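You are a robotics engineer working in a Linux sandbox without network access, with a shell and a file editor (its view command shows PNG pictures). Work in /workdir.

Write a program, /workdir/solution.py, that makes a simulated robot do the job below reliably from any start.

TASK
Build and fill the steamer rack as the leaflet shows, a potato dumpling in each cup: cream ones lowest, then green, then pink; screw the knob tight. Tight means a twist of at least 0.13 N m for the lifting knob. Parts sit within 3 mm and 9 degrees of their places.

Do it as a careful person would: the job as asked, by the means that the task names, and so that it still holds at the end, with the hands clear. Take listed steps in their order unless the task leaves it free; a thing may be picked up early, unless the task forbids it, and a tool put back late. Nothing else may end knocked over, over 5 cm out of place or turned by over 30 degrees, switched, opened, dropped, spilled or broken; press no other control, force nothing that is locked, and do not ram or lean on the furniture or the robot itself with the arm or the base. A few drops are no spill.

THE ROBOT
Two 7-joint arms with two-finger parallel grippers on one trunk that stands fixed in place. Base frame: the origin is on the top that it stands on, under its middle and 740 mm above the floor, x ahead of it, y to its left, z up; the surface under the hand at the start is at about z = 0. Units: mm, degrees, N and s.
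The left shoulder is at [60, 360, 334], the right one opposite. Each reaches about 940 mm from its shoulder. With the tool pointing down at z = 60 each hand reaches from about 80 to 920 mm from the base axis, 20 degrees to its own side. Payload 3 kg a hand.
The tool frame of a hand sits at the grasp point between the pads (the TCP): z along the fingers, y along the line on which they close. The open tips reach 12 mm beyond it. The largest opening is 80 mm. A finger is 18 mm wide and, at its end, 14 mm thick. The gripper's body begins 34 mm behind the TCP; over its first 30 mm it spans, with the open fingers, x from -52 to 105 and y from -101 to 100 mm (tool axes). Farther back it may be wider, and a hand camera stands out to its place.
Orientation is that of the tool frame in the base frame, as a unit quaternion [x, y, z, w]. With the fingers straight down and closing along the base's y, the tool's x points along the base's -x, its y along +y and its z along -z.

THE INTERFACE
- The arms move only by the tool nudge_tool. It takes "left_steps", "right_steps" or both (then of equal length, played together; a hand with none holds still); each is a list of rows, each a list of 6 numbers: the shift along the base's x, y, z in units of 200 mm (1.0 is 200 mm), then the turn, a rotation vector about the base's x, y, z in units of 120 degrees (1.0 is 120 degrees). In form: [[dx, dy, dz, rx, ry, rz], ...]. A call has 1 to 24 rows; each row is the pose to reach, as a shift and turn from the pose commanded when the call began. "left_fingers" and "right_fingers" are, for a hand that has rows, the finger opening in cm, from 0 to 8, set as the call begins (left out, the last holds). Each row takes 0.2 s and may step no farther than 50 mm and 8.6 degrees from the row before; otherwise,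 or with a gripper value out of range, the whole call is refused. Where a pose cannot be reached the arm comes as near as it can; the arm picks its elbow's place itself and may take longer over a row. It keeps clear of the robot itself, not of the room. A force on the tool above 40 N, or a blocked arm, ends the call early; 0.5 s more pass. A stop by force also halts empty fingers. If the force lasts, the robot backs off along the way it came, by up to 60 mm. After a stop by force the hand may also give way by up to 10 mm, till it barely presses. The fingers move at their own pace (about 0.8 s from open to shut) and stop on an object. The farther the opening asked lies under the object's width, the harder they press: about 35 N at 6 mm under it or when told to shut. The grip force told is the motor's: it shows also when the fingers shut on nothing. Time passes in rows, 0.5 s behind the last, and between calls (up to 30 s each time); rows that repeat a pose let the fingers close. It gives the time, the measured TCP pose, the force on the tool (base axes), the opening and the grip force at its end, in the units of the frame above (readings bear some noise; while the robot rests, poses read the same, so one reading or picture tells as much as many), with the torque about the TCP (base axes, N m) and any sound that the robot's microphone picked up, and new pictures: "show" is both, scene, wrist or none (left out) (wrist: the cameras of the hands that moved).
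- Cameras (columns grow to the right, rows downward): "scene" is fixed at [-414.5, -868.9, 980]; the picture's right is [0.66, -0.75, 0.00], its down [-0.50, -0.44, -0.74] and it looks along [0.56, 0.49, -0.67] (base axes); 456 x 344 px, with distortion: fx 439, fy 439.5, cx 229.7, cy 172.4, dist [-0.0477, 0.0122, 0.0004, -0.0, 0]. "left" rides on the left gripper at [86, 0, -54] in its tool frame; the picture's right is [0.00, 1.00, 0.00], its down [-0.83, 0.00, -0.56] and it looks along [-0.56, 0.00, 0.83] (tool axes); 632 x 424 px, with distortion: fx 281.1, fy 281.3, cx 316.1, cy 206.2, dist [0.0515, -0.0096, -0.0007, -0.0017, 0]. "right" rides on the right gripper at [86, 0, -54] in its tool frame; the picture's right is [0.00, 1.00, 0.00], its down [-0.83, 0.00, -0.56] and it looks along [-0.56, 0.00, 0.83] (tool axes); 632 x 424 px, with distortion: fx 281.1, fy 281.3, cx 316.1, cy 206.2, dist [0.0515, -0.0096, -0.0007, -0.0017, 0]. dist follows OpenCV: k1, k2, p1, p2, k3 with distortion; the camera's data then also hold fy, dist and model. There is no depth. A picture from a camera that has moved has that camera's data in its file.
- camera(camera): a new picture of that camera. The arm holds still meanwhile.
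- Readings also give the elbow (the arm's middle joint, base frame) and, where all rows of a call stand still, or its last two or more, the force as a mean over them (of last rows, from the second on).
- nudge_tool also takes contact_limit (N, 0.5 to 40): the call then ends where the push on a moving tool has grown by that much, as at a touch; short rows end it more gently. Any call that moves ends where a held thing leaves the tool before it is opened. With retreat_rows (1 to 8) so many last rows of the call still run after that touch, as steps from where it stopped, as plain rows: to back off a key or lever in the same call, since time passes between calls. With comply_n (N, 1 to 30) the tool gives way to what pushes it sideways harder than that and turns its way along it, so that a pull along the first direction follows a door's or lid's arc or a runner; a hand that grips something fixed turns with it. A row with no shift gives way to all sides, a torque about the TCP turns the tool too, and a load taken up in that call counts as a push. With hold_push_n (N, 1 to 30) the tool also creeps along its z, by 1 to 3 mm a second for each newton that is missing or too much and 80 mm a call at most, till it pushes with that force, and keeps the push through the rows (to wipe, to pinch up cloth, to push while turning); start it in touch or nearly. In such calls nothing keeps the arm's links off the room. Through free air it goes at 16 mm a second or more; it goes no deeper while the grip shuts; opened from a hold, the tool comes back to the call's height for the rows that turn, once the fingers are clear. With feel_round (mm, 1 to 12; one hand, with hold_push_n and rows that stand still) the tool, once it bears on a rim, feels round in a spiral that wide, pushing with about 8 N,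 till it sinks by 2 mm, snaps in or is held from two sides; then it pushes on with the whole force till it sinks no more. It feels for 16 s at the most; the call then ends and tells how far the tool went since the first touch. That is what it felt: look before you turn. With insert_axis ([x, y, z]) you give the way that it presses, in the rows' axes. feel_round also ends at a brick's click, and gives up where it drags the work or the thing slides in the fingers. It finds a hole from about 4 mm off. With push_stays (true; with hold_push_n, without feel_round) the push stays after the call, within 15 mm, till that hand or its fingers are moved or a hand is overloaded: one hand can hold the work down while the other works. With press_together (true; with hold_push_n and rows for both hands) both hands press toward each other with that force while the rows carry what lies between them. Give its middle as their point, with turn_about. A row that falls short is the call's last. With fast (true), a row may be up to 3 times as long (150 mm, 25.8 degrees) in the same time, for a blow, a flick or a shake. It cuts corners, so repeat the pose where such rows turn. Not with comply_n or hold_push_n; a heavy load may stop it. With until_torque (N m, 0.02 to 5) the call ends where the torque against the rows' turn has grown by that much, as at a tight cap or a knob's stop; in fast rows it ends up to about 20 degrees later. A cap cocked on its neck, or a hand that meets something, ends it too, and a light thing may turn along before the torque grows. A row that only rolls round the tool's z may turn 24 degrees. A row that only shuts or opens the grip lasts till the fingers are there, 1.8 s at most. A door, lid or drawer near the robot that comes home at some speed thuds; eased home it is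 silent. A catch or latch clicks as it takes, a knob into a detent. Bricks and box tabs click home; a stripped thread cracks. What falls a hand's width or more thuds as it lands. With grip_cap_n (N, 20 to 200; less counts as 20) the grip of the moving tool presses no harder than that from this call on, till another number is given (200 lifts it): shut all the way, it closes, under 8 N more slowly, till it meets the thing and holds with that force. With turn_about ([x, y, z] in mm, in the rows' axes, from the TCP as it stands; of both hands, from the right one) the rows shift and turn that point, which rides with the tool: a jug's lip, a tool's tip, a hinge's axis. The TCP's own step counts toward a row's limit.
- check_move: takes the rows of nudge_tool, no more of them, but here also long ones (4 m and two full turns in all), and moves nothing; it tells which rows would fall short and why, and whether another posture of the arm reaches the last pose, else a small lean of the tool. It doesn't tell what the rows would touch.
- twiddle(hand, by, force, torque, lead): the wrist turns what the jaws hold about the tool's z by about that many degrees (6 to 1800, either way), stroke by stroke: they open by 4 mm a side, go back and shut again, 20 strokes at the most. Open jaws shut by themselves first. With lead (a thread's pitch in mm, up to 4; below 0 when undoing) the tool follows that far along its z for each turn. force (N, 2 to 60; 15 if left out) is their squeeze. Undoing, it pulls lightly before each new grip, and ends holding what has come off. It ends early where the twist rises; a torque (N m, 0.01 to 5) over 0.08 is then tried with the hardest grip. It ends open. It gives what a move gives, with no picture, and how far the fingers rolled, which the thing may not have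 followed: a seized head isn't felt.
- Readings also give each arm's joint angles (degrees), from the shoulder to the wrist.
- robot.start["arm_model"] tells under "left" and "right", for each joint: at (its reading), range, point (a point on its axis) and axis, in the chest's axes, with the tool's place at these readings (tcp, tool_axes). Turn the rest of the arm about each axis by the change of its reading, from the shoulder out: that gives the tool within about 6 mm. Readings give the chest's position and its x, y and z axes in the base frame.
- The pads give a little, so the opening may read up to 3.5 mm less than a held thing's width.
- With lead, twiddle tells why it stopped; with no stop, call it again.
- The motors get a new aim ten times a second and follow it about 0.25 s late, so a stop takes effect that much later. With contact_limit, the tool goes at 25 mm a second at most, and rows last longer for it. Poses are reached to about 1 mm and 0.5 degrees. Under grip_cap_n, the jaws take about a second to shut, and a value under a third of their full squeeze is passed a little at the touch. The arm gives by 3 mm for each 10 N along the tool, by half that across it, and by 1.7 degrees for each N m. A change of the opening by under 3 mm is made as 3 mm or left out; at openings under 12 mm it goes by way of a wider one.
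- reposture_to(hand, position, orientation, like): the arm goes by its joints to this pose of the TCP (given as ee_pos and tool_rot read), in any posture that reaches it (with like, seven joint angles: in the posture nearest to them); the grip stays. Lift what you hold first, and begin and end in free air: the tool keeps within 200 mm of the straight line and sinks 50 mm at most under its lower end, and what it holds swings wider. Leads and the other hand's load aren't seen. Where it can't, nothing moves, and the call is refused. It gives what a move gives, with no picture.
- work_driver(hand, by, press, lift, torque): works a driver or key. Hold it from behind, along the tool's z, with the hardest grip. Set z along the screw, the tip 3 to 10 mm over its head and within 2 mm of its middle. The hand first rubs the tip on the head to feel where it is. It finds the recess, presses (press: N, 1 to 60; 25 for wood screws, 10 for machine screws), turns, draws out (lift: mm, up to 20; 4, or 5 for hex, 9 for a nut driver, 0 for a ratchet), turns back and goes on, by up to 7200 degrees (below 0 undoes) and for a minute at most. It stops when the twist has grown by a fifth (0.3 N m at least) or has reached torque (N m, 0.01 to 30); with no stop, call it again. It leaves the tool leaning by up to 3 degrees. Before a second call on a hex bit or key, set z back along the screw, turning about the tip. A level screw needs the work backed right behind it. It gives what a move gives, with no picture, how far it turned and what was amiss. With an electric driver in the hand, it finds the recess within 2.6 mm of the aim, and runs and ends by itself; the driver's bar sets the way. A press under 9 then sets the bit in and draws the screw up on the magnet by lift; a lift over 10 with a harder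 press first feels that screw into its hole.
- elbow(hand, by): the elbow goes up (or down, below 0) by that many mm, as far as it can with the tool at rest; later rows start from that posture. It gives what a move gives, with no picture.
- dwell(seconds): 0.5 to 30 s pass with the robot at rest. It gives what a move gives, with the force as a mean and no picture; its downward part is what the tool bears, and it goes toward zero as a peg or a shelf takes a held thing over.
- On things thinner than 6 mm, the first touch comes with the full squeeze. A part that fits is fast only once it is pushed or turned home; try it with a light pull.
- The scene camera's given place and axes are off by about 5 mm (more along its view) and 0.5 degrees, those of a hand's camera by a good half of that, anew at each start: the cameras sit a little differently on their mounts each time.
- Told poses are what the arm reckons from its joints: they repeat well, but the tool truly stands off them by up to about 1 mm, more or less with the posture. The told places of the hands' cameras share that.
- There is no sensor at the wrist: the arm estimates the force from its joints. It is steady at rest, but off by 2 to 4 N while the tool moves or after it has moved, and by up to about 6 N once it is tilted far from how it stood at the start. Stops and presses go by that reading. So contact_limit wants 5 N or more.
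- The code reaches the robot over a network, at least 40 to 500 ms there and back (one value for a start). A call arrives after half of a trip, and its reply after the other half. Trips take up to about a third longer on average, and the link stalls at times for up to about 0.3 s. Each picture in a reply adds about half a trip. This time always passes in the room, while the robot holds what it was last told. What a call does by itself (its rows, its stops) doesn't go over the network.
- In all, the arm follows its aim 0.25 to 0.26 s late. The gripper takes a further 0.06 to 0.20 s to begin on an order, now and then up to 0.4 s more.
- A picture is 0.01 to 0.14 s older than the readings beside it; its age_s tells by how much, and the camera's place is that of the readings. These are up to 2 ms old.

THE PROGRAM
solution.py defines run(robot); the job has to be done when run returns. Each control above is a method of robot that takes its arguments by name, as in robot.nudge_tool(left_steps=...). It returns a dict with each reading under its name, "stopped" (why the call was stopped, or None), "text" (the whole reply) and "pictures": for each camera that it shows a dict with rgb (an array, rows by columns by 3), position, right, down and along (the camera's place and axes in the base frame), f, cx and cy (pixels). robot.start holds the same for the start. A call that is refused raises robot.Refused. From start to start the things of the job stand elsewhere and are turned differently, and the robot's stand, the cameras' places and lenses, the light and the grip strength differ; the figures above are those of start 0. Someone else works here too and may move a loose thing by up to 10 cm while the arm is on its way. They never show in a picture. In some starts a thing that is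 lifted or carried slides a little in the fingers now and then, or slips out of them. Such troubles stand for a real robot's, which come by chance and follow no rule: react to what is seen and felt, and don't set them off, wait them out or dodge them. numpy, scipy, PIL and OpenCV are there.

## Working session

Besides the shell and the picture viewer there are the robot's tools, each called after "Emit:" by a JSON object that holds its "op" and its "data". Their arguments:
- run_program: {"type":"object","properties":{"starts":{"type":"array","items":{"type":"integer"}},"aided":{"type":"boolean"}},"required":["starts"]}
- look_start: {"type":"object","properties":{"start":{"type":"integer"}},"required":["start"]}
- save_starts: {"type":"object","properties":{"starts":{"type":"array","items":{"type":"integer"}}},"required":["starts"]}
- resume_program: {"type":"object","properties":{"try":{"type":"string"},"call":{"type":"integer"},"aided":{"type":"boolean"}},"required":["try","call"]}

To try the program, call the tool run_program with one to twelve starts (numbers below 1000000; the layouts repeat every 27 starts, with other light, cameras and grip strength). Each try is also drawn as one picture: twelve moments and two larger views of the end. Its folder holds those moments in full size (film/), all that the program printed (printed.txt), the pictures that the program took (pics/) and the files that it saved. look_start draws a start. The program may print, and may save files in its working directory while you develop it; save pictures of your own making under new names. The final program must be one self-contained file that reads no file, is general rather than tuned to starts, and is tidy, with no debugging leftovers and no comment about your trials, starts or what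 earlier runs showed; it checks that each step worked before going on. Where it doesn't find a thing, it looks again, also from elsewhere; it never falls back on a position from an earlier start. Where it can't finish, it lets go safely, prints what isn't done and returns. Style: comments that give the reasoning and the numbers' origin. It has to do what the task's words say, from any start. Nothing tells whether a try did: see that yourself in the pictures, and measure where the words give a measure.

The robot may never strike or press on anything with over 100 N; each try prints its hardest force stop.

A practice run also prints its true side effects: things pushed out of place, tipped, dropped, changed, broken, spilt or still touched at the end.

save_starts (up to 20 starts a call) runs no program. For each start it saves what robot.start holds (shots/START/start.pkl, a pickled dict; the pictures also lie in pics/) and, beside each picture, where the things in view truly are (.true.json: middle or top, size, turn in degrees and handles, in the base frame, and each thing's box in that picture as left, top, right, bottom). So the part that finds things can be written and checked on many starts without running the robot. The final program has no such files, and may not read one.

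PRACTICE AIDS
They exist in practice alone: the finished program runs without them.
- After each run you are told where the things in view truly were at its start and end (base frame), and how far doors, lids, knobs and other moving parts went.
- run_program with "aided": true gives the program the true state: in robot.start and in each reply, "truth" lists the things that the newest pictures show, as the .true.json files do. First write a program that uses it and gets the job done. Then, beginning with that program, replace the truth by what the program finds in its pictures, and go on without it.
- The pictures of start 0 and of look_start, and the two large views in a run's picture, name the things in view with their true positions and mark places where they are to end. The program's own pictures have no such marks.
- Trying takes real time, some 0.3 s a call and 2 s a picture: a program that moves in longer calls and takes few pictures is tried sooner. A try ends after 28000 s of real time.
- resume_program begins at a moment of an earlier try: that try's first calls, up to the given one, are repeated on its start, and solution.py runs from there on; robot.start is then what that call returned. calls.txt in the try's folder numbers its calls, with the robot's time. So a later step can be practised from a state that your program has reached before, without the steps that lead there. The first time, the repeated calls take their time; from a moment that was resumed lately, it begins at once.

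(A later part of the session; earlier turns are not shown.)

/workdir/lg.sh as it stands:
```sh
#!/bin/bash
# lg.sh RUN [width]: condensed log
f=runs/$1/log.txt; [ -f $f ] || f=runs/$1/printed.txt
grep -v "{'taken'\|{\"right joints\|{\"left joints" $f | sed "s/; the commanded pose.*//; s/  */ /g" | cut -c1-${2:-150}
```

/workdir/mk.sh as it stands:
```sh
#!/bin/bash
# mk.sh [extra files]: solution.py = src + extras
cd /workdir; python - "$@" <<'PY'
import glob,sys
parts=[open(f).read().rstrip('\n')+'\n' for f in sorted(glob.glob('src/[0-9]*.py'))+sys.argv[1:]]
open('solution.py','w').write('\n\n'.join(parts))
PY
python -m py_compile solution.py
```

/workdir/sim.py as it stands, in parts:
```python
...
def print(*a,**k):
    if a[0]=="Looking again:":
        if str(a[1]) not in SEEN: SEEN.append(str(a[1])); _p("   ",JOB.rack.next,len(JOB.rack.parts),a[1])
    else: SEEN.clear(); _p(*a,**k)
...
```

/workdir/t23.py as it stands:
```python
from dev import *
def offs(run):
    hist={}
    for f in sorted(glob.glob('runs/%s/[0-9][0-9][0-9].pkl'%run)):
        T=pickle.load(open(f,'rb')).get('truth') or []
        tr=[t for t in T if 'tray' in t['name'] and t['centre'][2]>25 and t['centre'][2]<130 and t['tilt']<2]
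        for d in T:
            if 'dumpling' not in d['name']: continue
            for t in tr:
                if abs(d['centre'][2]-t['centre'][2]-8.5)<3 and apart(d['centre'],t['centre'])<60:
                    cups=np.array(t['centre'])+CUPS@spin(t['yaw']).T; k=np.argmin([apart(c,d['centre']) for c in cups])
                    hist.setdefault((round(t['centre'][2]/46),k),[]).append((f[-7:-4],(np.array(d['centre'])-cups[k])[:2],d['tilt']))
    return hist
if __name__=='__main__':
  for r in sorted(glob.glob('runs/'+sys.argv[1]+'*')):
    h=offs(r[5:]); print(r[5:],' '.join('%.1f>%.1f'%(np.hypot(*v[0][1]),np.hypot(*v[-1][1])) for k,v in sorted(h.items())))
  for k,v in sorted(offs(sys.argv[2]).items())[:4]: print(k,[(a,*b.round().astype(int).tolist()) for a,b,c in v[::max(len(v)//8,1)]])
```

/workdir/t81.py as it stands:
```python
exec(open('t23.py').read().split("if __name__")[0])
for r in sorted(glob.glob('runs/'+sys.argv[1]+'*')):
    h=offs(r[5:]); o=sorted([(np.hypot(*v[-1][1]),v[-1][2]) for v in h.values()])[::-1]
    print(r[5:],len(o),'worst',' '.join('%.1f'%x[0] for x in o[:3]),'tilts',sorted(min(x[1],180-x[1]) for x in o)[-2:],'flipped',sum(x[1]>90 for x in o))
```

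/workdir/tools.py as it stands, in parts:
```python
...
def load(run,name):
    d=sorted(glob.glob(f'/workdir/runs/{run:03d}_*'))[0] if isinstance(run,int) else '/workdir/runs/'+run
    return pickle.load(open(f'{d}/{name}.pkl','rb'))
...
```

```bash
cd /workdir && head -c 2500 sim.py; (nohup python sim.py 0 1 5 > sim5.txt 2>&1 &); ./mk.sh dbg.py
```

```text
import sys,time
exec(open('dev.py').read())
import builtins
LOG=[]
def say(*a): LOG.append(a)
def mark(j): pass
_p=print; SEEN=[]
def print(*a,**k):
    if a[0]=="Looking again:":
        if str(a[1]) not in SEEN: SEEN.append(str(a[1])); _p("   ",JOB.rack.next,len(JOB.rack.parts),a[1])
    else: SEEN.clear(); _p(*a,**k)
class Dummy:
    name=''
    def tints(s,t): return None
class Rob:
    class Refused(Exception): pass
    def twiddle(s,**k): return {"stopped":"twist","fingers rolled":2000,"strokes":1}
class SimHand(Hand):
    def steady_grip(s): return 2.0
    def __init__(s,job):
        s.job=job; s.mount=np.array([86.2,0,-54.2,-26.9,-26.8,87.2]); s.pose=pose([400,-550,300],0,0); s.opening=80; s.grip=0; s.force=0; s.side='right'; s.worst=[]; s.rows=0
    def note(s,r): return r
    def nudge(s,poses,opening=None,**o):
        poses=np.array(poses); sp=posture(poses)[0]; s.rows+=len(poses)+5
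        if sp.min()<0.3: return "sim: out of reach %.1f %s"%(sp.min(),poses[sp.argmin()].round())
        s.worst.append(sp.min()); s.pose=poses[-1]
        if opening is not None: s.opening=opening if opening else {34:24.4,52:35}.get(s.job.wide,10 if s.pose[2]>150 else 23)
        if s.job.hold and s.job.hold.thing.kind=='knob' and 'contact_limit' in o and 170<s.pose[2]<230: return "force"
    def reaches(s,w): return posture(steps_along([s.pose,*w],20))[0].min()>0.4
    def raise_elbow(s): pass
    def unwind(s,r): pass
    def go_home(s): s.pose=HOME
    def look(s): return Dummy()
def fit_post(v,g,s): return at_height(g,0),JOB.rack.yaw
def fit_cup(v,m,y): return m
def fit_dumpling(v,t,g,c): return g
def find_studs(v,g,r): return [g]
def fit_tray(v,o,a,l=0): return TrayFit(o,a)
def tube_shows(*a): return True
def fit_rings(v,c,r,p): return c,2
def knob_gap(v,p): return 0.5
def colour_share(*a): return 1
def fit_outline(views,kind,guess):
    t=min(JOB.things,key=lambda t:apart(t.at,guess))
    if t.axis is None: t.axis=getattr(t,'true_axis',UP)
    return t.middle,t.axis,4
class SimJob(Job):
    def __init__(s,st):
        s.robot=Rob(); s.hand=SimHand(s); s.retakes=0; s.mirages=[]; s.ready=False; s.table,s.leaflet,s.board=st['table'],st['leaflet'],st['board']
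        s.things=[Thing(**{k:v for k,v in t.items() if k!="shifted"}) for t in st['things']]; s.rack=Rack(); s.rack.__dict__.update(st['rack'])
        s.hold,s.taken_at,s.threaded,s.wide,s.goal,s.shunned,s.troubles,s.rack_in_doubt=None,None,False,80,None,[],0,False
    def prepare(s): s.survey(); s.find_p
```

Emit:
{"op": "run_program", "data": {"starts": [152,153,154,155,156,157,158,159,160,161,173,176], "aided": true}}

```text
start 152: the program ran to its end; ended at 2087 s after 1029 calls; force stops 0; side effects: none; picture: runs/063_start152/film.png
truly, at the start (base frame, mm): steamer foot middle [329.0, -236.0, 94.0], turned -97.0 degrees; plain dumpling middle [239.0, -597.0, 25.0], turned -84.0 degrees; plain dumpling middle [382.0, -581.0, 25.0], turned -84.0 degrees; plain dumpling middle [311.0, -589.0, 25.0], turned -84.0 degrees; plain dumpling middle [224.0, -462.0, 25.0], turned -84.0 degrees; steamer tray middle [263.0, -35.0, 9.0], turned -91.0 degrees; spacer tube middle [173.0, -172.0, 14.0], turned -96.0 degrees; spinach dumpling middle [375.0, -513.0, 25.0], turned -84.0 degrees; spinach dumpling middle [360.0, -378.0, 25.0], turned -84.0 degrees; spinach dumpling middle [232.0, -529.0, 25.0], turned -84.0 degrees; spinach dumpling middle [303.0, -521.0, 25.0], turned -84.0 degrees; steamer tray middle [454.0, -26.0, 9.0], turned -111.0 degrees; spacer tube middle [216.0, -202.0, 14.0], turned -90.0 degrees; beet dumpling middle [296.0, -454.0, 25.0], turned -84.0 degrees; beet dumpling middle [367.0, -446.0, 25.0], turned -84.0 degrees; beet dumpling middle [217.0, -394.0, 25.0], turned -84.0 degrees
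truly, at the end (base frame, mm): steamer tray middle [363.0, -194.0, 33.0], turned -151.0 degrees; steamer tray middle [363.0, -194.0, 79.0], turned -151.0 degrees; beet dumpling middle [409.0, -207.0, 133.0], turned -52.0 degrees; beet dumpling middle [377.0, -149.0, 133.0], turned -38.0 degrees; beet dumpling middle [318.0, -180.0, 133.0], turned 46.0 degrees; steamer tray middle [363.0, -194.0, 125.0], turned -61.0 degrees; drip cover middle [363.0, -193.0, 169.0], turned -61.0 degrees; lifting knob middle [363.0, -193.0, 190.0], turned 141.0 degrees; steamer leaflet middle [695.0, -226.0, 133.0], turned -92.0 degrees
Looking again: the cream dumpling is not in the fingers as it was
Looking again: the fingers do not press on the dumpling

start 153: the program ran to its end; ended at 1604 s after 796 calls; force stops 0; side effects: none; picture: runs/063_start153/film.png
truly, at the start (base frame, mm): steamer foot middle [370.0, -237.0, 94.0], turned -87.0 degrees; plain dumpling middle [230.0, -582.0, 25.0], turned -90.0 degrees; plain dumpling middle [374.0, -583.0, 25.0], turned -90.0 degrees; plain dumpling middle [302.0, -582.0, 25.0], turned -90.0 degrees; plain dumpling middle [230.0, -446.0, 25.0], turned -90.0 degrees; steamer tray middle [275.0, -20.0, 9.0], turned -82.0 degrees; spacer tube middle [163.0, -180.0, 14.0], turned -99.0 degrees; spinach dumpling middle [374.0, -515.0, 25.0], turned -90.0 degrees; spinach dumpling middle [374.0, -379.0, 25.0], turned -90.0 degrees; spinach dumpling middle [230.0, -514.0, 25.0], turned -90.0 degrees; spinach dumpling middle [302.0, -514.0, 25.0], turned -90.0 degrees; steamer tray middle [458.0, -10.0, 9.0], turned -98.0 degrees; spacer tube middle [245.0, -195.0, 14.0], turned -79.0 degrees; beet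 dumpling middle [302.0, -446.0, 25.0], turned -90.0 degrees; beet dumpling middle [374.0, -447.0, 25.0], turned -90.0 degrees; beet dumpling middle [230.0, -378.0, 25.0], turned -90.0 degrees
truly, at the end (base frame, mm): steamer foot middle [439.0, -221.0, 94.0], turned -70.0 degrees; plain dumpling middle [419.0, -263.0, 41.0], turned -137.0 degrees; plain dumpling middle [482.0, -242.0, 41.0], turned -26.0 degrees; steamer tray middle [440.0, -221.0, 79.0], turned -159.0 degrees; spinach dumpling middle [420.0, -263.0, 87.0], turned -143.0 degrees; spinach dumpling middle [482.0, -240.0, 87.0], turned -72.0 degrees; steamer tray middle [439.0, -221.0, 33.0], turned -161.0 degrees; beet dumpling middle [397.0, -201.0, 133.0], turned 37.0 degrees; beet dumpling middle [419.0, -263.0, 133.0], turned -173.0 degrees; beet dumpling middle [482.0, -241.0, 133.0], turned -93.0 degrees; steamer tray middle [439.0, -221.0, 125.0], turned -70.0 degrees; drip cover middle [439.0, -221.0, 169.0], turned -160.0 degrees; lifting knob middle [439.0, -221.0, 190.0], turned -89.0 degrees; steamer leaflet middle [677.0, -317.0, 133.0], turned -93.0 degrees

start 154: the program ran to its end; ended at 1645 s after 938 calls; force stops 0; side effects: none; picture: runs/063_start154/film.png
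truly, at the start (base frame, mm): steamer foot middle [373.0, -229.0, 94.0], turned -84.0 degrees; plain dumpling middle [250.0, -615.0, 25.0], turned -70.0 degrees; plain dumpling middle [385.0, -566.0, 25.0], turned -70.0 degrees; plain dumpling middle [318.0, -591.0, 25.0], turned -70.0 degrees; plain dumpling middle [203.0, -488.0, 25.0], turned -70.0 degrees; steamer tray middle [246.0, -15.0, 9.0], turned -88.0 degrees; spacer tube middle [242.0, -142.0, 14.0], turned -100.0 degrees; spinach dumpling middle [362.0, -502.0, 25.0], turned -70.0 degrees; spinach dumpling middle [315.0, -374.0, 25.0], turned -70.0 degrees; spinach dumpling middle [227.0, -552.0, 25.0], turned -70.0 degrees; spinach dumpling middle [294.0, -527.0, 25.0], turned -70.0 degrees; steamer tray middle [458.0, -12.0, 9.0], turned -102.0 degrees; spacer tube middle [179.0, -214.0, 14.0], turned -60.0 degrees; beet dumpling middle [271.0, -463.0, 25.0], turned -70.0 degrees; beet dumpling middle [338.0, -438.0, 25.0], turned -70.0 degrees; beet dumpling middle [180.0, -424.0, 25.0], turned -70.0 degrees
truly, at the end (base frame, mm): steamer foot middle [397.0, -219.0, 94.0], turned -67.0 degrees; plain dumpling middle [380.0, -263.0, 41.0], turned -111.0 degrees; steamer tray middle [397.0, -219.0, 79.0], turned -152.0 degrees; spinach dumpling middle [352.0, -205.0, 87.0], turned 12.0 degrees; spinach dumpling middle [383.0, -264.0, 87.0], turned -106.0 degrees; steamer tray middle [397.0, -219.0, 33.0], turned 113.0 degrees; beet dumpling middle [353.0, -202.0, 133.0], turned 52.0 degrees; beet dumpling middle [380.0, -263.0, 133.0], turned -139.0 degrees; beet dumpling middle [441.0, -236.0, 133.0], turned -88.0 degrees; steamer tray middle [397.0, -219.0, 125.0], turned -67.0 degrees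; drip cover middle [397.0, -219.0, 169.0], turned -156.0 degrees; lifting knob middle [397.0, -219.0, 190.0], turned -146.0 degrees; steamer leaflet middle [671.0, -298.0, 133.0], turned -91.0 degrees
Looking again: the cream dumpling is not in the fingers as it was

start 155: the program ran to its end; ended at 2057 s after 1016 calls; force stops 0; side effects: steam plain1 broken; picture: runs/063_start155/film.png
truly, at the start (base frame, mm): steamer foot middle [386.0, -217.0, 94.0], turned -103.0 degrees; plain dumpling middle [229.0, -582.0, 25.0], turned -93.0 degrees; plain dumpling middle [373.0, -590.0, 25.0], turned -93.0 degrees; plain dumpling middle [301.0, -586.0, 25.0], turned -93.0 degrees; plain dumpling middle [236.0, -446.0, 25.0], turned -93.0 degrees; steamer tray middle [246.0, -22.0, 9.0], turned -93.0 degrees; spacer tube middle [247.0, -149.0, 14.0], turned -72.0 degrees; spinach dumpling middle [376.0, -522.0, 25.0], turned -93.0 degrees; spinach dumpling middle [384.0, -386.0, 25.0], turned -93.0 degrees; spinach dumpling middle [233.0, -514.0, 25.0], turned -93.0 degrees; spinach dumpling middle [305.0, -518.0, 25.0], turned -93.0 degrees; steamer tray middle [473.0, -7.0, 9.0], turned -92.0 degrees; spacer tube middle [217.0, -200.0, 14.0], turned -98.0 degrees; beet dumpling middle [308.0, -450.0, 25.0], turned -93.0 degrees; beet dumpling middle [380.0, -454.0, 25.0], turned -93.0 degrees; beet dumpling middle [240.0, -378.0, 25.0], turned -93.0 degrees
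truly, at the end (base frame, mm): steamer foot middle [407.0, -214.0, 94.0], turned -67.0 degrees; plain dumpling middle [390.0, -258.0, 41.0], turned -148.0 degrees; steamer tray middle [407.0, -215.0, 79.0], turned -157.0 degrees; spinach dumpling middle [389.0, -258.0, 87.0], turned -148.0 degrees; steamer tray middle [407.0, -215.0, 33.0], turned -157.0 degrees; beet dumpling middle [389.0, -258.0, 133.0], turned -158.0 degrees; beet dumpling middle [362.0, -197.0, 133.0], turned 12.0 degrees; beet dumpling middle [450.0, -232.0, 133.0], turned -47.0 degrees; steamer tray middle [406.0, -215.0, 125.0], turned -67.0 degrees; drip cover middle [407.0, -215.0, 169.0], turned -156.0 degrees; lifting knob middle [407.0, -214.0, 190.0], turned -124.0 degrees; steamer leaflet middle [708.0, -94.0, 133.0], turned -90.0 degrees
Looking again: the fingers do not press on the dumpling
Looking again: the knob is not where it seemed to be

start 156: the program ran to its end; ended at 1807 s after 1059 calls; force stops 0; side effects: none; picture: runs/063_start156/film.png
truly, at the start (base frame, mm): steamer foot middle [361.0, -192.0, 94.0], turned -88.0 degrees; plain dumpling middle [217.0, -616.0, 25.0], turned -90.0 degrees; plain dumpling middle [361.0, -616.0, 25.0], turned -90.0 degrees; plain dumpling middle [289.0, -616.0, 25.0], turned -90.0 degrees; plain dumpling middle [217.0, -480.0, 25.0], turned -90.0 degrees; steamer tray middle [275.0, -20.0, 9.0], turned -82.0 degrees; spinach dumpling middle [361.0, -548.0, 25.0], turned -90.0 degrees; spinach dumpling middle [361.0, -412.0, 25.0], turned -90.0 degrees; spinach dumpling middle [217.0, -548.0, 25.0], turned -90.0 degrees; spinach dumpling middle [289.0, -548.0, 25.0], turned -90.0 degrees;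 steamer tray middle [460.0, -10.0, 9.0], turned -104.0 degrees; beet dumpling middle [289.0, -480.0, 25.0], turned -90.0 degrees; beet dumpling middle [361.0, -480.0, 25.0], turned -90.0 degrees; beet dumpling middle [217.0, -412.0, 25.0], turned -90.0 degrees; beet dumpling middle [289.0, -412.0, 25.0], turned -90.0 degrees; steamer tray middle [216.0, 199.0, 9.0], turned -67.0 degrees
truly, at the end (base frame, mm): steamer foot middle [361.0, -193.0, 94.0], turned -61.0 degrees; plain dumpling middle [347.0, -237.0, 41.0], turned -109.0 degrees; steamer tray middle [361.0, -193.0, 33.0], turned -152.0 degrees; spinach dumpling middle [347.0, -238.0, 87.0], turned -101.0 degrees; steamer tray middle [361.0, -193.0, 79.0], turned -152.0 degrees; beet dumpling middle [348.0, -238.0, 133.0], turned -138.0 degrees; steamer tray middle [361.0, -193.0, 125.0], turned -61.0 degrees; drip cover middle [362.0, -193.0, 169.0], turned -152.0 degrees; lifting knob middle [361.0, -193.0, 190.0], turned -124.0 degrees; steamer leaflet middle [691.0, -173.0, 133.0], turned -87.0 degrees
Looking again: the cream dumpling is not in the fingers as it was
Looking again: the cream dumpling is not in the fingers as it was

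start 157: the program ran to its end; ended at 1779 s after 824 calls; force stops 0; side effects: none; picture: runs/063_start157/film.png
truly, at the start (base frame, mm): steamer foot middle [375.0, -206.0, 94.0], turned -93.0 degrees; plain dumpling middle [367.0, -610.0, 25.0], turned -99.0 degrees; plain dumpling middle [296.0, -599.0, 25.0], turned -99.0 degrees; plain dumpling middle [245.0, -453.0, 25.0], turned -99.0 degrees; steamer tray middle [228.0, -17.0, 9.0], turned -85.0 degrees; spacer tube middle [181.0, -155.0, 14.0], turned -66.0 degrees; spinach dumpling middle [377.0, -543.0, 25.0], turned -99.0 degrees; spinach dumpling middle [398.0, -408.0, 25.0], turned -99.0 degrees; spinach dumpling middle [235.0, -521.0, 25.0], turned -99.0 degrees; spinach dumpling middle [306.0, -532.0, 25.0], turned -99.0 degrees; steamer tray middle [453.0, -23.0, 9.0], turned -100.0 degrees; spacer tube middle [249.0, -215.0, 14.0], turned -82.0 degrees; beet dumpling middle [316.0, -464.0, 25.0], turned -99.0 degrees; beet dumpling middle [388.0, -475.0, 25.0], turned -99.0 degrees; beet dumpling middle [256.0, -386.0, 25.0], turned -99.0 degrees; beet dumpling middle [327.0, -397.0, 25.0], turned -99.0 degrees
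truly, at the end (base frame, mm): steamer foot middle [412.0, -231.0, 94.0], turned -71.0 degrees; plain dumpling middle [369.0, -211.0, 41.0], turned 32.0 degrees; steamer tray middle [412.0, -232.0, 79.0], turned -71.0 degrees; spinach dumpling middle [370.0, -212.0, 87.0], turned -25.0 degrees; steamer tray middle [412.0, -231.0, 33.0], turned -161.0 degrees; beet dumpling middle [370.0, -211.0, 133.0], turned 7.0 degrees; beet dumpling middle [432.0, -189.0, 133.0], turned -49.0 degrees; beet dumpling middle [391.0, -274.0, 133.0], turned -161.0 degrees; steamer tray middle [412.0, -232.0, 125.0], turned -71.0 degrees; drip cover middle [412.0, -232.0, 169.0], turned -71.0 degrees; lifting knob middle [412.0, -231.0, 190.0], turned -168.0 degrees; steamer leaflet middle [706.0, -103.0, 133.0], turned -88.0 degrees
Looking again: the rack has been moved

start 158: the program ran to its end; ended at 1621 s after 833 calls; force stops 0; side effects: none; picture: runs/063_start158/film.png
truly, at the start (base frame, mm): steamer foot middle [387.0, -215.0, 94.0], turned -114.0 degrees; plain dumpling middle [267.0, -606.0, 25.0], turned -80.0 degrees; plain dumpling middle [409.0, -582.0, 25.0], turned -80.0 degrees; plain dumpling middle [338.0, -594.0, 25.0], turned -80.0 degrees; plain dumpling middle [244.0, -472.0, 25.0], turned -80.0 degrees; steamer tray middle [237.0, -25.0, 9.0], turned -97.0 degrees; spinach dumpling middle [398.0, -515.0, 25.0], turned -80.0 degrees; spinach dumpling middle [375.0, -381.0, 25.0], turned -80.0 degrees; spinach dumpling middle [256.0, -539.0, 25.0], turned -80.0 degrees; spinach dumpling middle [327.0, -527.0, 25.0], turned -80.0 degrees; steamer tray middle [424.0, -18.0, 9.0], turned -90.0 degrees; beet dumpling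 middle [315.0, -460.0, 25.0], turned -80.0 degrees; beet dumpling middle [386.0, -448.0, 25.0], turned -80.0 degrees; beet dumpling middle [233.0, -405.0, 25.0], turned -80.0 degrees; beet dumpling middle [304.0, -393.0, 25.0], turned -80.0 degrees; steamer tray middle [230.0, 199.0, 9.0], turned -85.0 degrees
truly, at the end (base frame, mm): steamer foot middle [406.0, -213.0, 94.0], turned -157.0 degrees; plain dumpling middle [388.0, -256.0, 41.0], turned -140.0 degrees; steamer tray middle [405.0, -213.0, 79.0], turned -67.0 degrees; spinach dumpling middle [362.0, -196.0, 87.0], turned -11.0 degrees; spinach dumpling middle [388.0, -257.0, 87.0], turned -132.0 degrees; steamer tray middle [406.0, -213.0, 33.0], turned -157.0 degrees; beet dumpling middle [363.0, -195.0, 133.0], turned 20.0 degrees; beet dumpling middle [387.0, -256.0, 133.0], turned -142.0 degrees; beet dumpling middle [450.0, -231.0, 133.0], turned -49.0 degrees; steamer tray middle [406.0, -213.0, 125.0], turned -67.0 degrees; drip cover middle [405.0, -212.0, 169.0], turned -158.0 degrees; lifting knob middle [406.0, -213.0, 190.0], turned -101.0 degrees; steamer leaflet middle [708.0, -194.0, 133.0], turned -90.0 degrees
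Looking again: the rack has been moved

start 159: the program ran to its end; ended at 1502 s after 889 calls; force stops 0; side effects: none; picture: runs/063_start159/film.png
truly, at the start (base frame, mm): steamer foot middle [357.0, -237.0, 94.0], turned -95.0 degrees; plain dumpling middle [261.0, -571.0, 25.0], turned -89.0 degrees; plain dumpling middle [405.0, -569.0, 25.0], turned -89.0 degrees; plain dumpling middle [333.0, -570.0, 25.0], turned -89.0 degrees; plain dumpling middle [260.0, -435.0, 25.0], turned -89.0 degrees; spinach dumpling middle [404.0, -501.0, 25.0], turned -89.0 degrees; spinach dumpling middle [403.0, -365.0, 25.0], turned -89.0 degrees; spinach dumpling middle [260.0, -503.0, 25.0], turned -89.0 degrees; spinach dumpling middle [332.0, -502.0, 25.0], turned -89.0 degrees; steamer tray middle [472.0, -6.0, 9.0], turned -88.0 degrees; beet dumpling middle [332.0, -434.0, 25.0], turned -89.0 degrees; beet dumpling middle [404.0, -433.0, 25.0], turned -89.0 degrees; beet dumpling middle [259.0, -367.0, 25.0], turned -89.0 degrees; beet dumpling middle [331.0, -366.0, 25.0], turned -89.0 degrees; steamer tray middle [267.0, 185.0, 9.0], turned -66.0 degrees; spacer tube middle [197.0, -263.0, 14.0], turned -85.0 degrees
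truly, at the end (base frame, mm): steamer foot middle [362.0, -191.0, 94.0], turned -61.0 degrees; plain dumpling middle [349.0, -236.0, 41.0], turned -107.0 degrees; steamer tray middle [362.0, -190.0, 33.0], turned -151.0 degrees; spinach dumpling middle [349.0, -235.0, 87.0], turned -120.0 degrees; steamer tray middle [362.0, -191.0, 79.0], turned -151.0 degrees; beet dumpling middle [348.0, -236.0, 133.0], turned -140.0 degrees; beet dumpling middle [407.0, -205.0, 133.0], turned -64.0 degrees; steamer tray middle [362.0, -191.0, 125.0], turned -61.0 degrees; drip cover middle [362.0, -191.0, 169.0], turned -151.0 degrees; lifting knob middle [362.0, -191.0, 190.0], turned -126.0 degrees; steamer leaflet middle [698.0, -123.0, 133.0], turned -90.0 degrees

start 160: the program ran to its end; ended at 1921 s after 971 calls; force stops 0; side effects: none; picture: runs/063_start160/film.png
truly, at the start (base frame, mm): steamer foot middle [384.0, -230.0, 94.0], turned -88.0 degrees; plain dumpling middle [219.0, -607.0, 25.0], turned -93.0 degrees; plain dumpling middle [363.0, -614.0, 25.0], turned -93.0 degrees; plain dumpling middle [291.0, -610.0, 25.0], turned -93.0 degrees; plain dumpling middle [227.0, -471.0, 25.0], turned -93.0 degrees; steamer tray middle [256.0, -25.0, 9.0], turned -86.0 degrees; spacer tube middle [225.0, -137.0, 14.0], turned -86.0 degrees; spinach dumpling middle [367.0, -546.0, 25.0], turned -93.0 degrees; spinach dumpling middle [374.0, -411.0, 25.0], turned -93.0 degrees; spinach dumpling middle [223.0, -539.0, 25.0], turned -93.0 degrees; spinach dumpling middle [295.0, -543.0, 25.0], turned -93.0 degrees; steamer tray middle [447.0, -34.0, 9.0], turned -101.0 degrees; spacer tube middle [265.0, -189.0, 14.0], turned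 -67.0 degrees; beet dumpling middle [299.0, -475.0, 25.0], turned -93.0 degrees; beet dumpling middle [370.0, -478.0, 25.0], turned -93.0 degrees; beet dumpling middle [230.0, -403.0, 25.0], turned -93.0 degrees
truly, at the end (base frame, mm): steamer foot middle [404.0, -235.0, 94.0], turned -70.0 degrees; plain dumpling middle [361.0, -214.0, 41.0], turned 51.0 degrees; plain dumpling middle [383.0, -277.0, 41.0], turned -122.0 degrees; steamer tray middle [404.0, -235.0, 79.0], turned -70.0 degrees; spinach dumpling middle [362.0, -215.0, 87.0], turned -29.0 degrees; spinach dumpling middle [384.0, -277.0, 87.0], turned -148.0 degrees; spinach dumpling middle [446.0, -255.0, 87.0], turned -66.0 degrees; steamer tray middle [404.0, -235.0, 33.0], turned -160.0 degrees; beet dumpling middle [361.0, -216.0, 133.0], turned 35.0 degrees; beet dumpling middle [383.0, -278.0, 133.0], turned -155.0 degrees; beet dumpling middle [446.0, -254.0, 133.0], turned -98.0 degrees; steamer tray middle [403.0, -235.0, 125.0], turned -71.0 degrees; drip cover middle [404.0, -235.0, 169.0], turned -70.0 degrees; lifting knob middle [404.0, -235.0, 190.0], turned -104.0 degrees; steamer leaflet middle [688.0, -106.0, 133.0], turned -92.0 degrees
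Looking again: the pink dumpling is not in the fingers as it was
Looking again: the pink dumpling is not in the fingers as it was

start 161: the program ran to its end; ended at 2521 s after 1584 calls; force stops 0; side effects: none; picture: runs/063_start161/film.png
truly, at the start (base frame, mm): steamer foot middle [329.0, -200.0, 94.0], turned -90.0 degrees; plain dumpling middle [272.0, -580.0, 25.0], turned -70.0 degrees; plain dumpling middle [408.0, -531.0, 25.0], turned -70.0 degrees; plain dumpling middle [340.0, -555.0, 25.0], turned -70.0 degrees; plain dumpling middle [226.0, -453.0, 25.0], turned -70.0 degrees; steamer tray middle [275.0, -20.0, 9.0], turned -82.0 degrees; spacer tube middle [197.0, -139.0, 14.0], turned -77.0 degrees; spinach dumpling middle [384.0, -467.0, 25.0], turned -70.0 degrees; spinach dumpling middle [337.0, -339.0, 25.0], turned -70.0 degrees; spinach dumpling middle [249.0, -517.0, 25.0], turned -70.0 degrees; spinach dumpling middle [317.0, -492.0, 25.0], turned -70.0 degrees; steamer tray middle [460.0, -10.0, 9.0], turned -104.0 degrees; spacer tube middle [230.0, -189.0, 14.0], turned -83.0 degrees; beet dumpling middle [293.0, -428.0, 25.0], turned -70.0 degrees; beet dumpling middle [361.0, -403.0, 25.0], turned -70.0 degrees; beet dumpling middle [202.0, -389.0, 25.0], turned -70.0 degrees
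truly, at the end (base frame, mm): steamer foot middle [388.0, -178.0, 94.0], turned -61.0 degrees; plain dumpling middle [401.0, -133.0, 42.0], turned -20.0 degrees; plain dumpling middle [342.0, -166.0, 42.0], turned 52.0 degrees; steamer tray middle [388.0, -179.0, 33.0], turned -151.0 degrees; spinach dumpling middle [400.0, -134.0, 88.0], turned -44.0 degrees; spinach dumpling middle [343.0, -166.0, 88.0], turned 22.0 degrees; steamer tray middle [387.0, -179.0, 79.0], turned -151.0 degrees; spacer tube middle [388.0, -178.0, 148.0], turned -141.0 degrees; beet dumpling middle [374.0, -224.0, 134.0], turned -65.0 degrees; beet dumpling middle [401.0, -132.0, 134.0], turned 1.0 degrees; beet dumpling middle [433.0, -192.0, 133.0], turned -26.0 degrees; steamer tray middle [388.0, -178.0, 125.0], turned -61.0 degrees; drip cover middle [565.0, 168.0, 7.0], turned -96.0 degrees; lifting knob middle [498.0, -400.0, 14.0], turned -92.0 degrees; steamer leaflet middle [691.0, -222.0, 133.0], turned -84.0 degrees
Looking again: the tray's perforations were not found
Looking again: a move was cut short: stopped in row 5 (right hand): the held thing left the tool; the com
Looking again: the pink dumpling is not in the fingers as it was
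Looking again: no loose pink dumpling is in sight
Looking again: no loose pink dumpling is in sight
Looking again: no loose pink dumpling is in sight
Looking again: no loose pink dumpling is in sight
Looking again: no loose pink dumpling is in sight
Looking again: no loose pink dumpling is in sight
Looking again: no loose pink dumpling is in sight
Looking again: no loose pink dumpling is in sight
Looking again: no loose pink dumpling is in sight
Looking again: no loose pink dumpling is in sight
Looking again: no loose pink dumpling is in sight
Looking again: no loose pink dumpling is in sight
Not done: the leaflet's steps from the pink dumpling on.

start 173: the program ran to its end; ended at 1480 s after 774 calls; force stops 0; side effects: none; picture: runs/063_start173/film.png
truly, at the start (base frame, mm): steamer foot middle [333.0, -199.0, 94.0], turned -94.0 degrees; plain dumpling middle [241.0, -617.0, 25.0], turned -89.0 degrees; plain dumpling middle [385.0, -615.0, 25.0], turned -89.0 degrees; plain dumpling middle [313.0, -616.0, 25.0], turned -89.0 degrees; plain dumpling middle [239.0, -481.0, 25.0], turned -89.0 degrees; steamer tray middle [257.0, -21.0, 9.0], turned -87.0 degrees; spacer tube middle [188.0, -156.0, 14.0], turned -94.0 degrees; spinach dumpling middle [384.0, -547.0, 25.0], turned -89.0 degrees; spinach dumpling middle [383.0, -411.0, 25.0], turned -89.0 degrees; spinach dumpling middle [240.0, -549.0, 25.0], turned -89.0 degrees; spinach dumpling middle [312.0, -548.0, 25.0], turned -89.0 degrees; steamer tray middle [454.0, -18.0, 9.0], turned -94.0 degrees; spacer tube middle [228.0, -169.0, 14.0], turned -97.0 degrees; beet dumpling middle [311.0, -480.0, 25.0], turned -89.0 degrees; beet dumpling middle [383.0, -479.0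, 25.0], turned -89.0 degrees; beet dumpling middle [239.0, -413.0, 25.0], turned -89.0 degrees
truly, at the end (base frame, mm): steamer foot middle [363.0, -193.0, 94.0], turned -61.0 degrees; plain dumpling middle [349.0, -238.0, 41.0], turned -127.0 degrees; steamer tray middle [363.0, -193.0, 79.0], turned -148.0 degrees; spinach dumpling middle [318.0, -182.0, 87.0], turned 10.0 degrees; spinach dumpling middle [352.0, -238.0, 87.0], turned -131.0 degrees; steamer tray middle [363.0, -193.0, 33.0], turned -151.0 degrees; beet dumpling middle [319.0, -180.0, 133.0], turned 26.0 degrees; beet dumpling middle [349.0, -238.0, 133.0], turned -137.0 degrees; beet dumpling middle [408.0, -206.0, 133.0], turned -77.0 degrees; steamer tray middle [363.0, -193.0, 125.0], turned -61.0 degrees; drip cover middle [363.0, -193.0, 169.0], turned -61.0 degrees; lifting knob middle [363.0, -193.0, 190.0], turned -129.0 degrees; steamer leaflet middle [689.0, -290.0, 133.0], turned -90.0 degrees

start 176: the program ran to its end; ended at 1623 s after 975 calls; force stops 0; side effects: none; picture: runs/063_start176/film.png
truly, at the start (base frame, mm): steamer foot middle [350.0, -215.0, 94.0], turned -62.0 degrees; plain dumpling middle [254.0, -621.0, 25.0], turned -69.0 degrees; plain dumpling middle [388.0, -569.0, 25.0], turned -69.0 degrees; plain dumpling middle [321.0, -595.0, 25.0], turned -69.0 degrees; plain dumpling middle [205.0, -495.0, 25.0], turned -69.0 degrees; steamer tray middle [263.0, -23.0, 9.0], turned -93.0 degrees; spacer tube middle [164.0, -220.0, 14.0], turned -118.0 degrees; spinach dumpling middle [363.0, -505.0, 25.0], turned -69.0 degrees; spinach dumpling middle [314.0, -379.0, 25.0], turned -69.0 degrees; spinach dumpling middle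 [229.0, -558.0, 25.0], turned -69.0 degrees; spinach dumpling middle [296.0, -532.0, 25.0], turned -69.0 degrees; steamer tray middle [476.0, -12.0, 9.0], turned -95.0 degrees; spacer tube middle [200.0, -137.0, 14.0], turned -111.0 degrees; beet dumpling middle [272.0, -469.0, 25.0], turned -69.0 degrees; beet dumpling middle [339.0, -442.0, 25.0], turned -69.0 degrees; beet dumpling middle [180.0, -432.0, 25.0], turned -69.0 degrees
truly, at the end (base frame, mm): steamer foot middle [424.0, -207.0, 94.0], turned -61.0 degrees; plain dumpling middle [377.0, -193.0, 41.0], turned 60.0 degrees; steamer tray middle [424.0, -208.0, 79.0], turned -150.0 degrees; spinach dumpling middle [379.0, -195.0, 87.0], turned 161.0 degrees; steamer tray middle [424.0, -207.0, 33.0], turned -151.0 degrees; beet dumpling middle [379.0, -195.0, 133.0], turned 53.0 degrees; beet dumpling middle [438.0, -163.0, 133.0], turned -19.0 degrees; steamer tray middle [424.0, -208.0, 125.0], turned -62.0 degrees; drip cover middle [424.0, -208.0, 169.0], turned -152.0 degrees; lifting knob middle [424.0, -207.0, 190.0], turned 176.0 degrees; steamer leaflet middle [706.0, -219.0, 133.0], turned -92.0 degrees
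Looking again: the rack has been moved
Looking again: the cream dumpling is not in the fingers as it was
Looking again: the green dumpling is not in the fingers as it was
```

```bash
cd /workdir; cat sim5.txt | cut -c1-150 | tail -8; python t81.py 063; ./lg.sh 063_start155 170 | awk '/^# [0-9]+ cream/{p=1} /^# [0-9]+ tray/{if(p)exit} p' | head -90
```

```text
    knob 7 a move was cut short: force
layout 23 seed 5 [('knob', array([-27., -66.])), ('lid', array([34.,  1.]))] next knob min plan 6.5 spare 5.9 aside 13 stand 1 rows 8648 cpu 76
    knob 7 a move was cut short: force
layout 24 seed 5 [('tube', array([-37.,  -2.])), ('tube', array([-31., -78.]))] next knob min plan 7.4 spare 5.7 aside 14 stand 1 rows 9250 cpu 89
    knob 7 a move was cut short: force
layout 25 seed 5 [('tube', array([ 74., -53.])), ('foot', array([81.,  7.]))] next knob min plan 6.5 spare 3.4 aside 13 stand 1 rows 8796 cpu 75
    knob 7 a move was cut short: force
layout 26 seed 5 [('foot', array([52., 22.])), ('tube', array([-31.,  79.]))] next knob min plan 5.8 spare 5.7 aside 13 stand 1 rows 8995 cpu 85
063_start152 8 worst 1.9 1.1 0.6 tilts [0, 0] flipped 0
063_start153 8 worst 1.8 1.5 1.3 tilts [0, 0] flipped 0
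063_start154 8 worst 1.2 1.1 0.8 tilts [0, 0] flipped 0
063_start155 8 worst 1.8 1.2 1.2 tilts [0, 0] flipped 0
063_start156 12 worst 1.8 1.3 1.3 tilts [0, 0] flipped 0
063_start157 8 worst 1.0 1.0 1.0 tilts [0, 0] flipped 0
063_start158 12 worst 1.6 1.2 1.2 tilts [0, 0] flipped 0
063_start159 12 worst 1.6 1.6 1.1 tilts [0, 0] flipped 0
063_start160 8 worst 1.4 1.4 1.0 tilts [0, 0] flipped 0
063_start161 8 worst 1.9 1.8 1.6 tilts [0, 0] flipped 0
063_start173 8 worst 1.8 1.4 1.2 tilts [0, 0] flipped 0
063_start176 12 worst 1.7 1.6 1.3 tilts [0, 0] flipped 1
# 4 cream call 163 pic 37 t 323.7 cpu 39
 margins [7.5 6.62 7.77 7.74]
 plan 0 [ 300.23 -585.41 10. ] [ 299.65 -585.26 33.06 -15. -25. 0. ] [ 424.1 -170.39 53.38 30. -25. 0. ]
 seen cream [ 301.74 -586.23 10. ] [ 1.51 -0.81 0. ] 0.0
 grip [ 301.16 -586.07 33.06 -15. -25. 0. ] [ 0.04 -0.23 -0.06] 37.0 1.1
 in hand [-0.33 -0.26 0. ] [0. 0. 0.]
 in hand [-0.18 -0.11 0. ] [0. 0. 0.]
 dots [-0.3 0.4 3.3]
 in hand [-0.07 -0.02 -0. ] [0. 0. 0.]
 low dots 7 [ 0.09 -0. 0. ]
 placed [ 1.15 0.67 17.8 ]
# 5 cream call 192 pic 42 t 384.6 cpu 46
 margins [7.41 6.62 7.74]
 plan 2 [ 228.19 -581.16 10. ] [ 227.66 -580.86 33.06 -30. -25. 0. ] [ 389.08 -257.45 53.38 -75. -25. 0. ]
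 seen cream [ 229.57 -582.47 10. ] [ 1.39 -1.31 0. ] 0.0
 loose 37.0 37.3 0.9
 grip [ 229.05 -582.17 33.06 -30. -25. 0. ] [ 0.35 -0.53 -0.06] 36.1 1.0
 in hand [-0.17 -0.25 0. ] [0. 0. 0.]
 in hand [-0.55 -0.4 0. ] [0. 0. 0.]
 dots [0.13 0.86 3.3 ]
 in hand [ 0.27 0.12 -0. ] [0. 0. 0.]
 low dots 7 [ 0.04 -0.65 0. ]
 placed [-0.32 0.51 17.8 ]
# 6 cream call 237 pic 47 t 471.8 cpu 52
 margins [7.41 6.39]
 plan 1 [ 372.02 -589.55 10. ] [ 371.43 -589.44 33.06 -10. -25. 0. ] [ 363.26 -196.89 53.38 120. -25. 0. ]
 seen cream [ 373.62 -590.03 10. ] [ 1.6 -0.48 0. ] 0.0
 loose 36.9 36.8 0.6
 loose 35.9 35.9 0.2
 grip [ 373.03 -589.92 33.06 -10. -25. 0. ] [0.97 0.22 0.04] 35.2 1.2
 in hand [0.45 0.21 0. ] [0. 0. 0.]
 in hand [-0.11 -0.1 0. ] [0. 0. 0.]
 dots [-0.12 0.68 3.3 ]
 in hand [ 0.04 0.05 -0. ] [0. 0. 0.]
 low dots 7 [ 0.35 -0.31 0. ]
 placed [ 0.07 -1.72 17.8 ]
# 7 cream call 282 pic 52 t 560.8 cpu 56
 margins [6.39]
 plan 3 [ 235.89 -445.4 10. ] [ 236.32 -445.83 33.22 -45. -35. 0. ] [ 451.49 -231.55 53.69 20. -35. 0. ]
 seen cream [ 236.58 -446.5 10. ] [ 0.69 -1.11 0. ] 0.0
 grip [ 237.01 -446.94 33.22 -45. -35. 0. ] [-0.11 0.24 -0.12] 37.0 0.9
 in hand [ 0.44 -0.57 0. ] [0. 0. 0.]
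 in hand [-0.11 0.02 0. ] [0. 0. 0.]
 dots [0.07 0.44 3.3 ]
 in hand [-0.06 -0.06 0. ] [0. 0. 0.]
 low dots 4 [-0.07 -0.11 0. ]
 placed [ 0.5 -0.65 17.8 ]
 cups {0, 1, 2, 3} {0, 1, 2, 3} []
 in cup 0 [ -0.4 0.87 -14.09] 2.23 0.14 059
 in cup 1 [ 0.2 0.29 -12.8 ] 2.22 2.62 060
 in cup 2 [ 0.32 0.81 -14.13] 2.26 0.2 061
 in cup 3 [ 0.43 0.93 -15.43] 2.35 0.24 062
# 8 cream call 325 pic 62 t 634.5 cpu 62
 margins [7.85]
 plan 1 [ 362.96 -196.37 27.3 ] [ 363.26 -196.89 53.38 120. -25. 0. ] [ 363.26 -196.89 53.38 120. -25. 0. ]
 seen cream [ 364.31 -195.35 27.3 ] [1.35 1.02 0. ] 0.0
 loose 36.78 37.0 0.0
 loose 35.78 36.3 0.1
 loose 34.78 35.2 0.6
Looking again: the fingers do not press on the dumpling
# 9 cream call 359 pic 63 t 703.4 cpu 64
 post [-0.2 0.3 0. ] 2.83
 cups {0, 1, 2, 3} {0, 2, 3} [array([ 361.94, -198.26, 27.3 ])]
 in cup 0 [ 2.83 -1.14 -14.08] 2.48 1.74 068
 in cup 2 [ -1.34 0.64 -14.09] 2.25 0.2 069
 in cup 3 [ -0.37 -2.43 -14.1 ] 2.31 0.31 070
 lumps knob 0.8 1.0 [ 522. -442. 0.]
# 10 cream call 390 pic 73 t 742.4 cpu 71
 inspected knob [ 513.07 -418.64 41.32] [-8.93 23.36 25.32] 90.0 3.25 074 075 076
Looking again: the knob is not where it seemed to be
# 11 cream call 401 pic 76 t 769.3 cpu 74
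 post [0.2 0.1 0. ] -1.7
 cups {0, 1, 2, 3} {0, 2, 3} [array([ 362.62, -196.84, 27.3 ])]
 in cup 0 [ 1.37 -0.76 -14.1 ] 2.29 1.27 081
 in cup 2 [ -0.34 -0.01 -14.16] 2.2 0.2 082
 in cup 3 [ 0.09 -1.47 -14.11] 2.24 0.24 083
 lumps knob 0.8 1.0 [ 522. -386. 0.]
# 12 cream call 432 pic 86 t 811.4 cpu 81
 inspected knob [ 522.91 -384.88 13.42] [ 0.91 1.12 -2.58] 0.0 3.22 087 088 089
 margins [7.71]
 plan 1 [ 362.62 -196.84 27.3 ] [ 362.31 -196.31 53.69 120. -35. 0. ] [ 362.31 -196.31 53.69 120. -35. 0. ]
 seen cream [ 364.65 -198.35 27.3 ] [ 2.03 -1.51 0. ] 0.0
 loose 36.78 37.0 0.1
 loose 35.78 36.1 0.1
 grip [ 364.34 -197.82 53.69 120. -35. 0. ] [-0.14 0.22 0.01] 35.2 0.9
 in hand [-0.7 1.19 0. ] [0. 0. 0.]
 in hand [-0.01 0.05 0. ] [0. 0. 0.]
 dots [1.16 0.46 3.3 ]
 in hand [-0.1 -0.11 -0. ] [0. 0. 0.]
 low dots 4 [-0.38 -0.52 0. ]
```

```bash
cd /workdir && ./lg.sh 063_start161 170 | grep -n -B14 -A34 "pink dumpling is not in the fingers" | cut -d- -f2- | cut -c1-170
```

```text
 grip [ 294.63 -429.42 33.14 -65. -40. 0. ] [ 0.57 -0.38 0.86] 37.2 1.2
 in hand [ 0.56 -0.14 0. ] [0. 0. 0.]
 in hand [-0.03 -0.08 0. ] [0. 0. 0.]
 NO DOTS
 in hand [-0.11 0.01 0. ] [0. 0. 0.]
 low dots 2 [0.22 0.32 0. ]
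 placed [ 0.7 -0.32 17.8 ]
# 21 pink call 703 pic 151 t 1080.7 cpu 130
 margins [7.59 7.26]
 plan 1 [ 361.62 -403.04 10. ] [ 361.05 -403.24 33.06 20. -25. 0. ] [ 342.62 -164.79 145.38 130. -25. 0. ]
 seen pink [ 361.99 -402.42 10. ] [0.37 0.62 0. ] 0.0
 grip [ 361.42 -402.62 33.06 20. -25. 0. ] [ 0.48 -0.38 0.34] 37.2 1.6
 in hand [ 0.02 -0.37 0. ] [0. 0. 0.]
 ! 719 nudge_tool 1107.3 {'heard': 'thud'}
250:Looking again: the pink dumpling is not in the fingers as it was
# 22 pink call 721 pic 154 t 1110.1 cpu 132
 post [0. 0.3 0. ] -0.12
 cups {2, 3} {2, 3} []
 in cup 2 [ 0.34 -0.33 -6.57] 2.45 0.18 160
 in cup 3 [ 0.33 -0.2 -5.66] 2.5 0.17 161
 lumps knob 0.8 1.0 [ 496. -398. 0.]
 lumps pink 0.8
 lumps knob 0.8 1.0 [ 498. -400. 0.]
 lumps pink 0.8
 lumps knob 0.8 1.0 [ 498. -400. 0.]
 lumps pink 0.8
 lumps knob 0.8 1.0 [ 498. -400. 0.]
 lumps pink 0.8
 lumps pink -inf
# 23 pink call 775 pic 172 t 1186.9 cpu 178
 inspected knob [ 498.48 -399.56 13.73] [ 0.48 0.44 -2.27] 0.0 3.01 173 174 175
 margins [7.26]
 plan 0 [ 203. -388.95 10. ] [ 205.81 -389.45 32.77 -10. -50. 0. ] [ 402.19 -129.02 145.31 65. -50. 0. ]
 seen pink [ 203.21 -388.64 10. ] [0.21 0.31 0. ] 0.0
 grip [ 206.02 -389.13 32.77 -10. -50. 0. ] [0.98 0.03 0.33] 37.2 1.2
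 in hand [0.42 0.1 0. ] [0. 0. 0.]
 in hand [-0.05 0.08 0. ] [0. 0. 0.]
 NO DOTS
 in hand [-0.16 0.02 0. ] [0. 0. 0.]
 low dots 0.0 None
 placed [-0.91 0.28 17.8 ]
# 24 pink call 810 pic 180 t 1259.4 cpu 184
Looking again: no loose pink dumpling is in sight
# 25 pink call 810 pic 180 t 1259.4 cpu 184
 post [0. 0.1 0. ] -0.63
 cups {0, 2, 3} {0, 2, 3} []
 in cup 0 [-1.03 0.04 -6.56] 2.48 0.16 185
 in cup 2 [ 0.57 -0.54 -6.57] 2.46 0.15 186
 in cup 3 [ 0.4 0.04 -5.68] 2.5 0.21 187
```

```bash
cd /workdir && python - <<'E'
exec(open('dev.py').read())
run='063_start161'; seen={}
for k in range(152,260):
    if not os.path.exists('runs/%s/%03d.pkl'%(run,k)): break
    p=load(run,'%03d'%k)
    for t in p['truth'] or []:
        if 'beet' in t['name']: seen.setdefault(tuple(t['centre']),[]).append(k)
for c,k in seen.items(): print(c,k[:8])
E
ls runs/063_start161/film | head -20; awk '$1>=715 && $1<=722 {print $1,$2,$3,$4,$5,$20,$21}' runs/063_start161/arm.txt; echo; awk '$1>=237 && $1<=470 && ($21>2.5 || $24>7 || $24<-7) {print $1,$2,$3,$4,$5,"w",$20,$21,"F",$22,$23,$24}' runs/063_start155/arm.txt | head -30
```

```text
(374.0, -224.0, 133.0) [152, 153, 154, 155, 156, 157, 158, 159]
(361.0, -403.0, 25.0) [152]
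(202.0, -389.0, 24.0) [152]
(360.0, -403.0, 59.0) [153]
(202.0, -389.0, 25.0) [153, 154, 155, 156, 157, 158, 159, 160]
(826.0, -507.0, 15.0) [154, 155, 156, 157, 158, 159, 160, 161]
(203.0, -389.0, 59.0) [177]
(401.0, -133.0, 216.0) [178]
(401.0, -133.0, 166.0) [179]
(374.0, -224.0, 134.0) [180, 181, 182, 183, 184, 185, 186, 187]
(401.0, -132.0, 134.0) [180, 181, 182, 183, 184, 185, 186, 187]
00_0s.png
01_51s.png
02_132s.png
03_214s.png
04_328s.png
05_640s.png
06_803s.png
07_1101s.png
08_1363s.png
09_1696s.png
10_2332s.png
11_2521s.png
715.000 1102.500 361.900 -403.000 33.400 37.200 1.600
716.000 1104.200 361.100 -402.600 67.900 37.200 1.800
719.000 1107.300 355.000 -317.800 225.200 37.000 0.100
720.000 1110.100 342.300 -164.900 224.600 37.000 0.100

352.000 692.700 364.300 -196.200 54.200 w 28.500 12.600 F -0.300 -0.800 1.200
```

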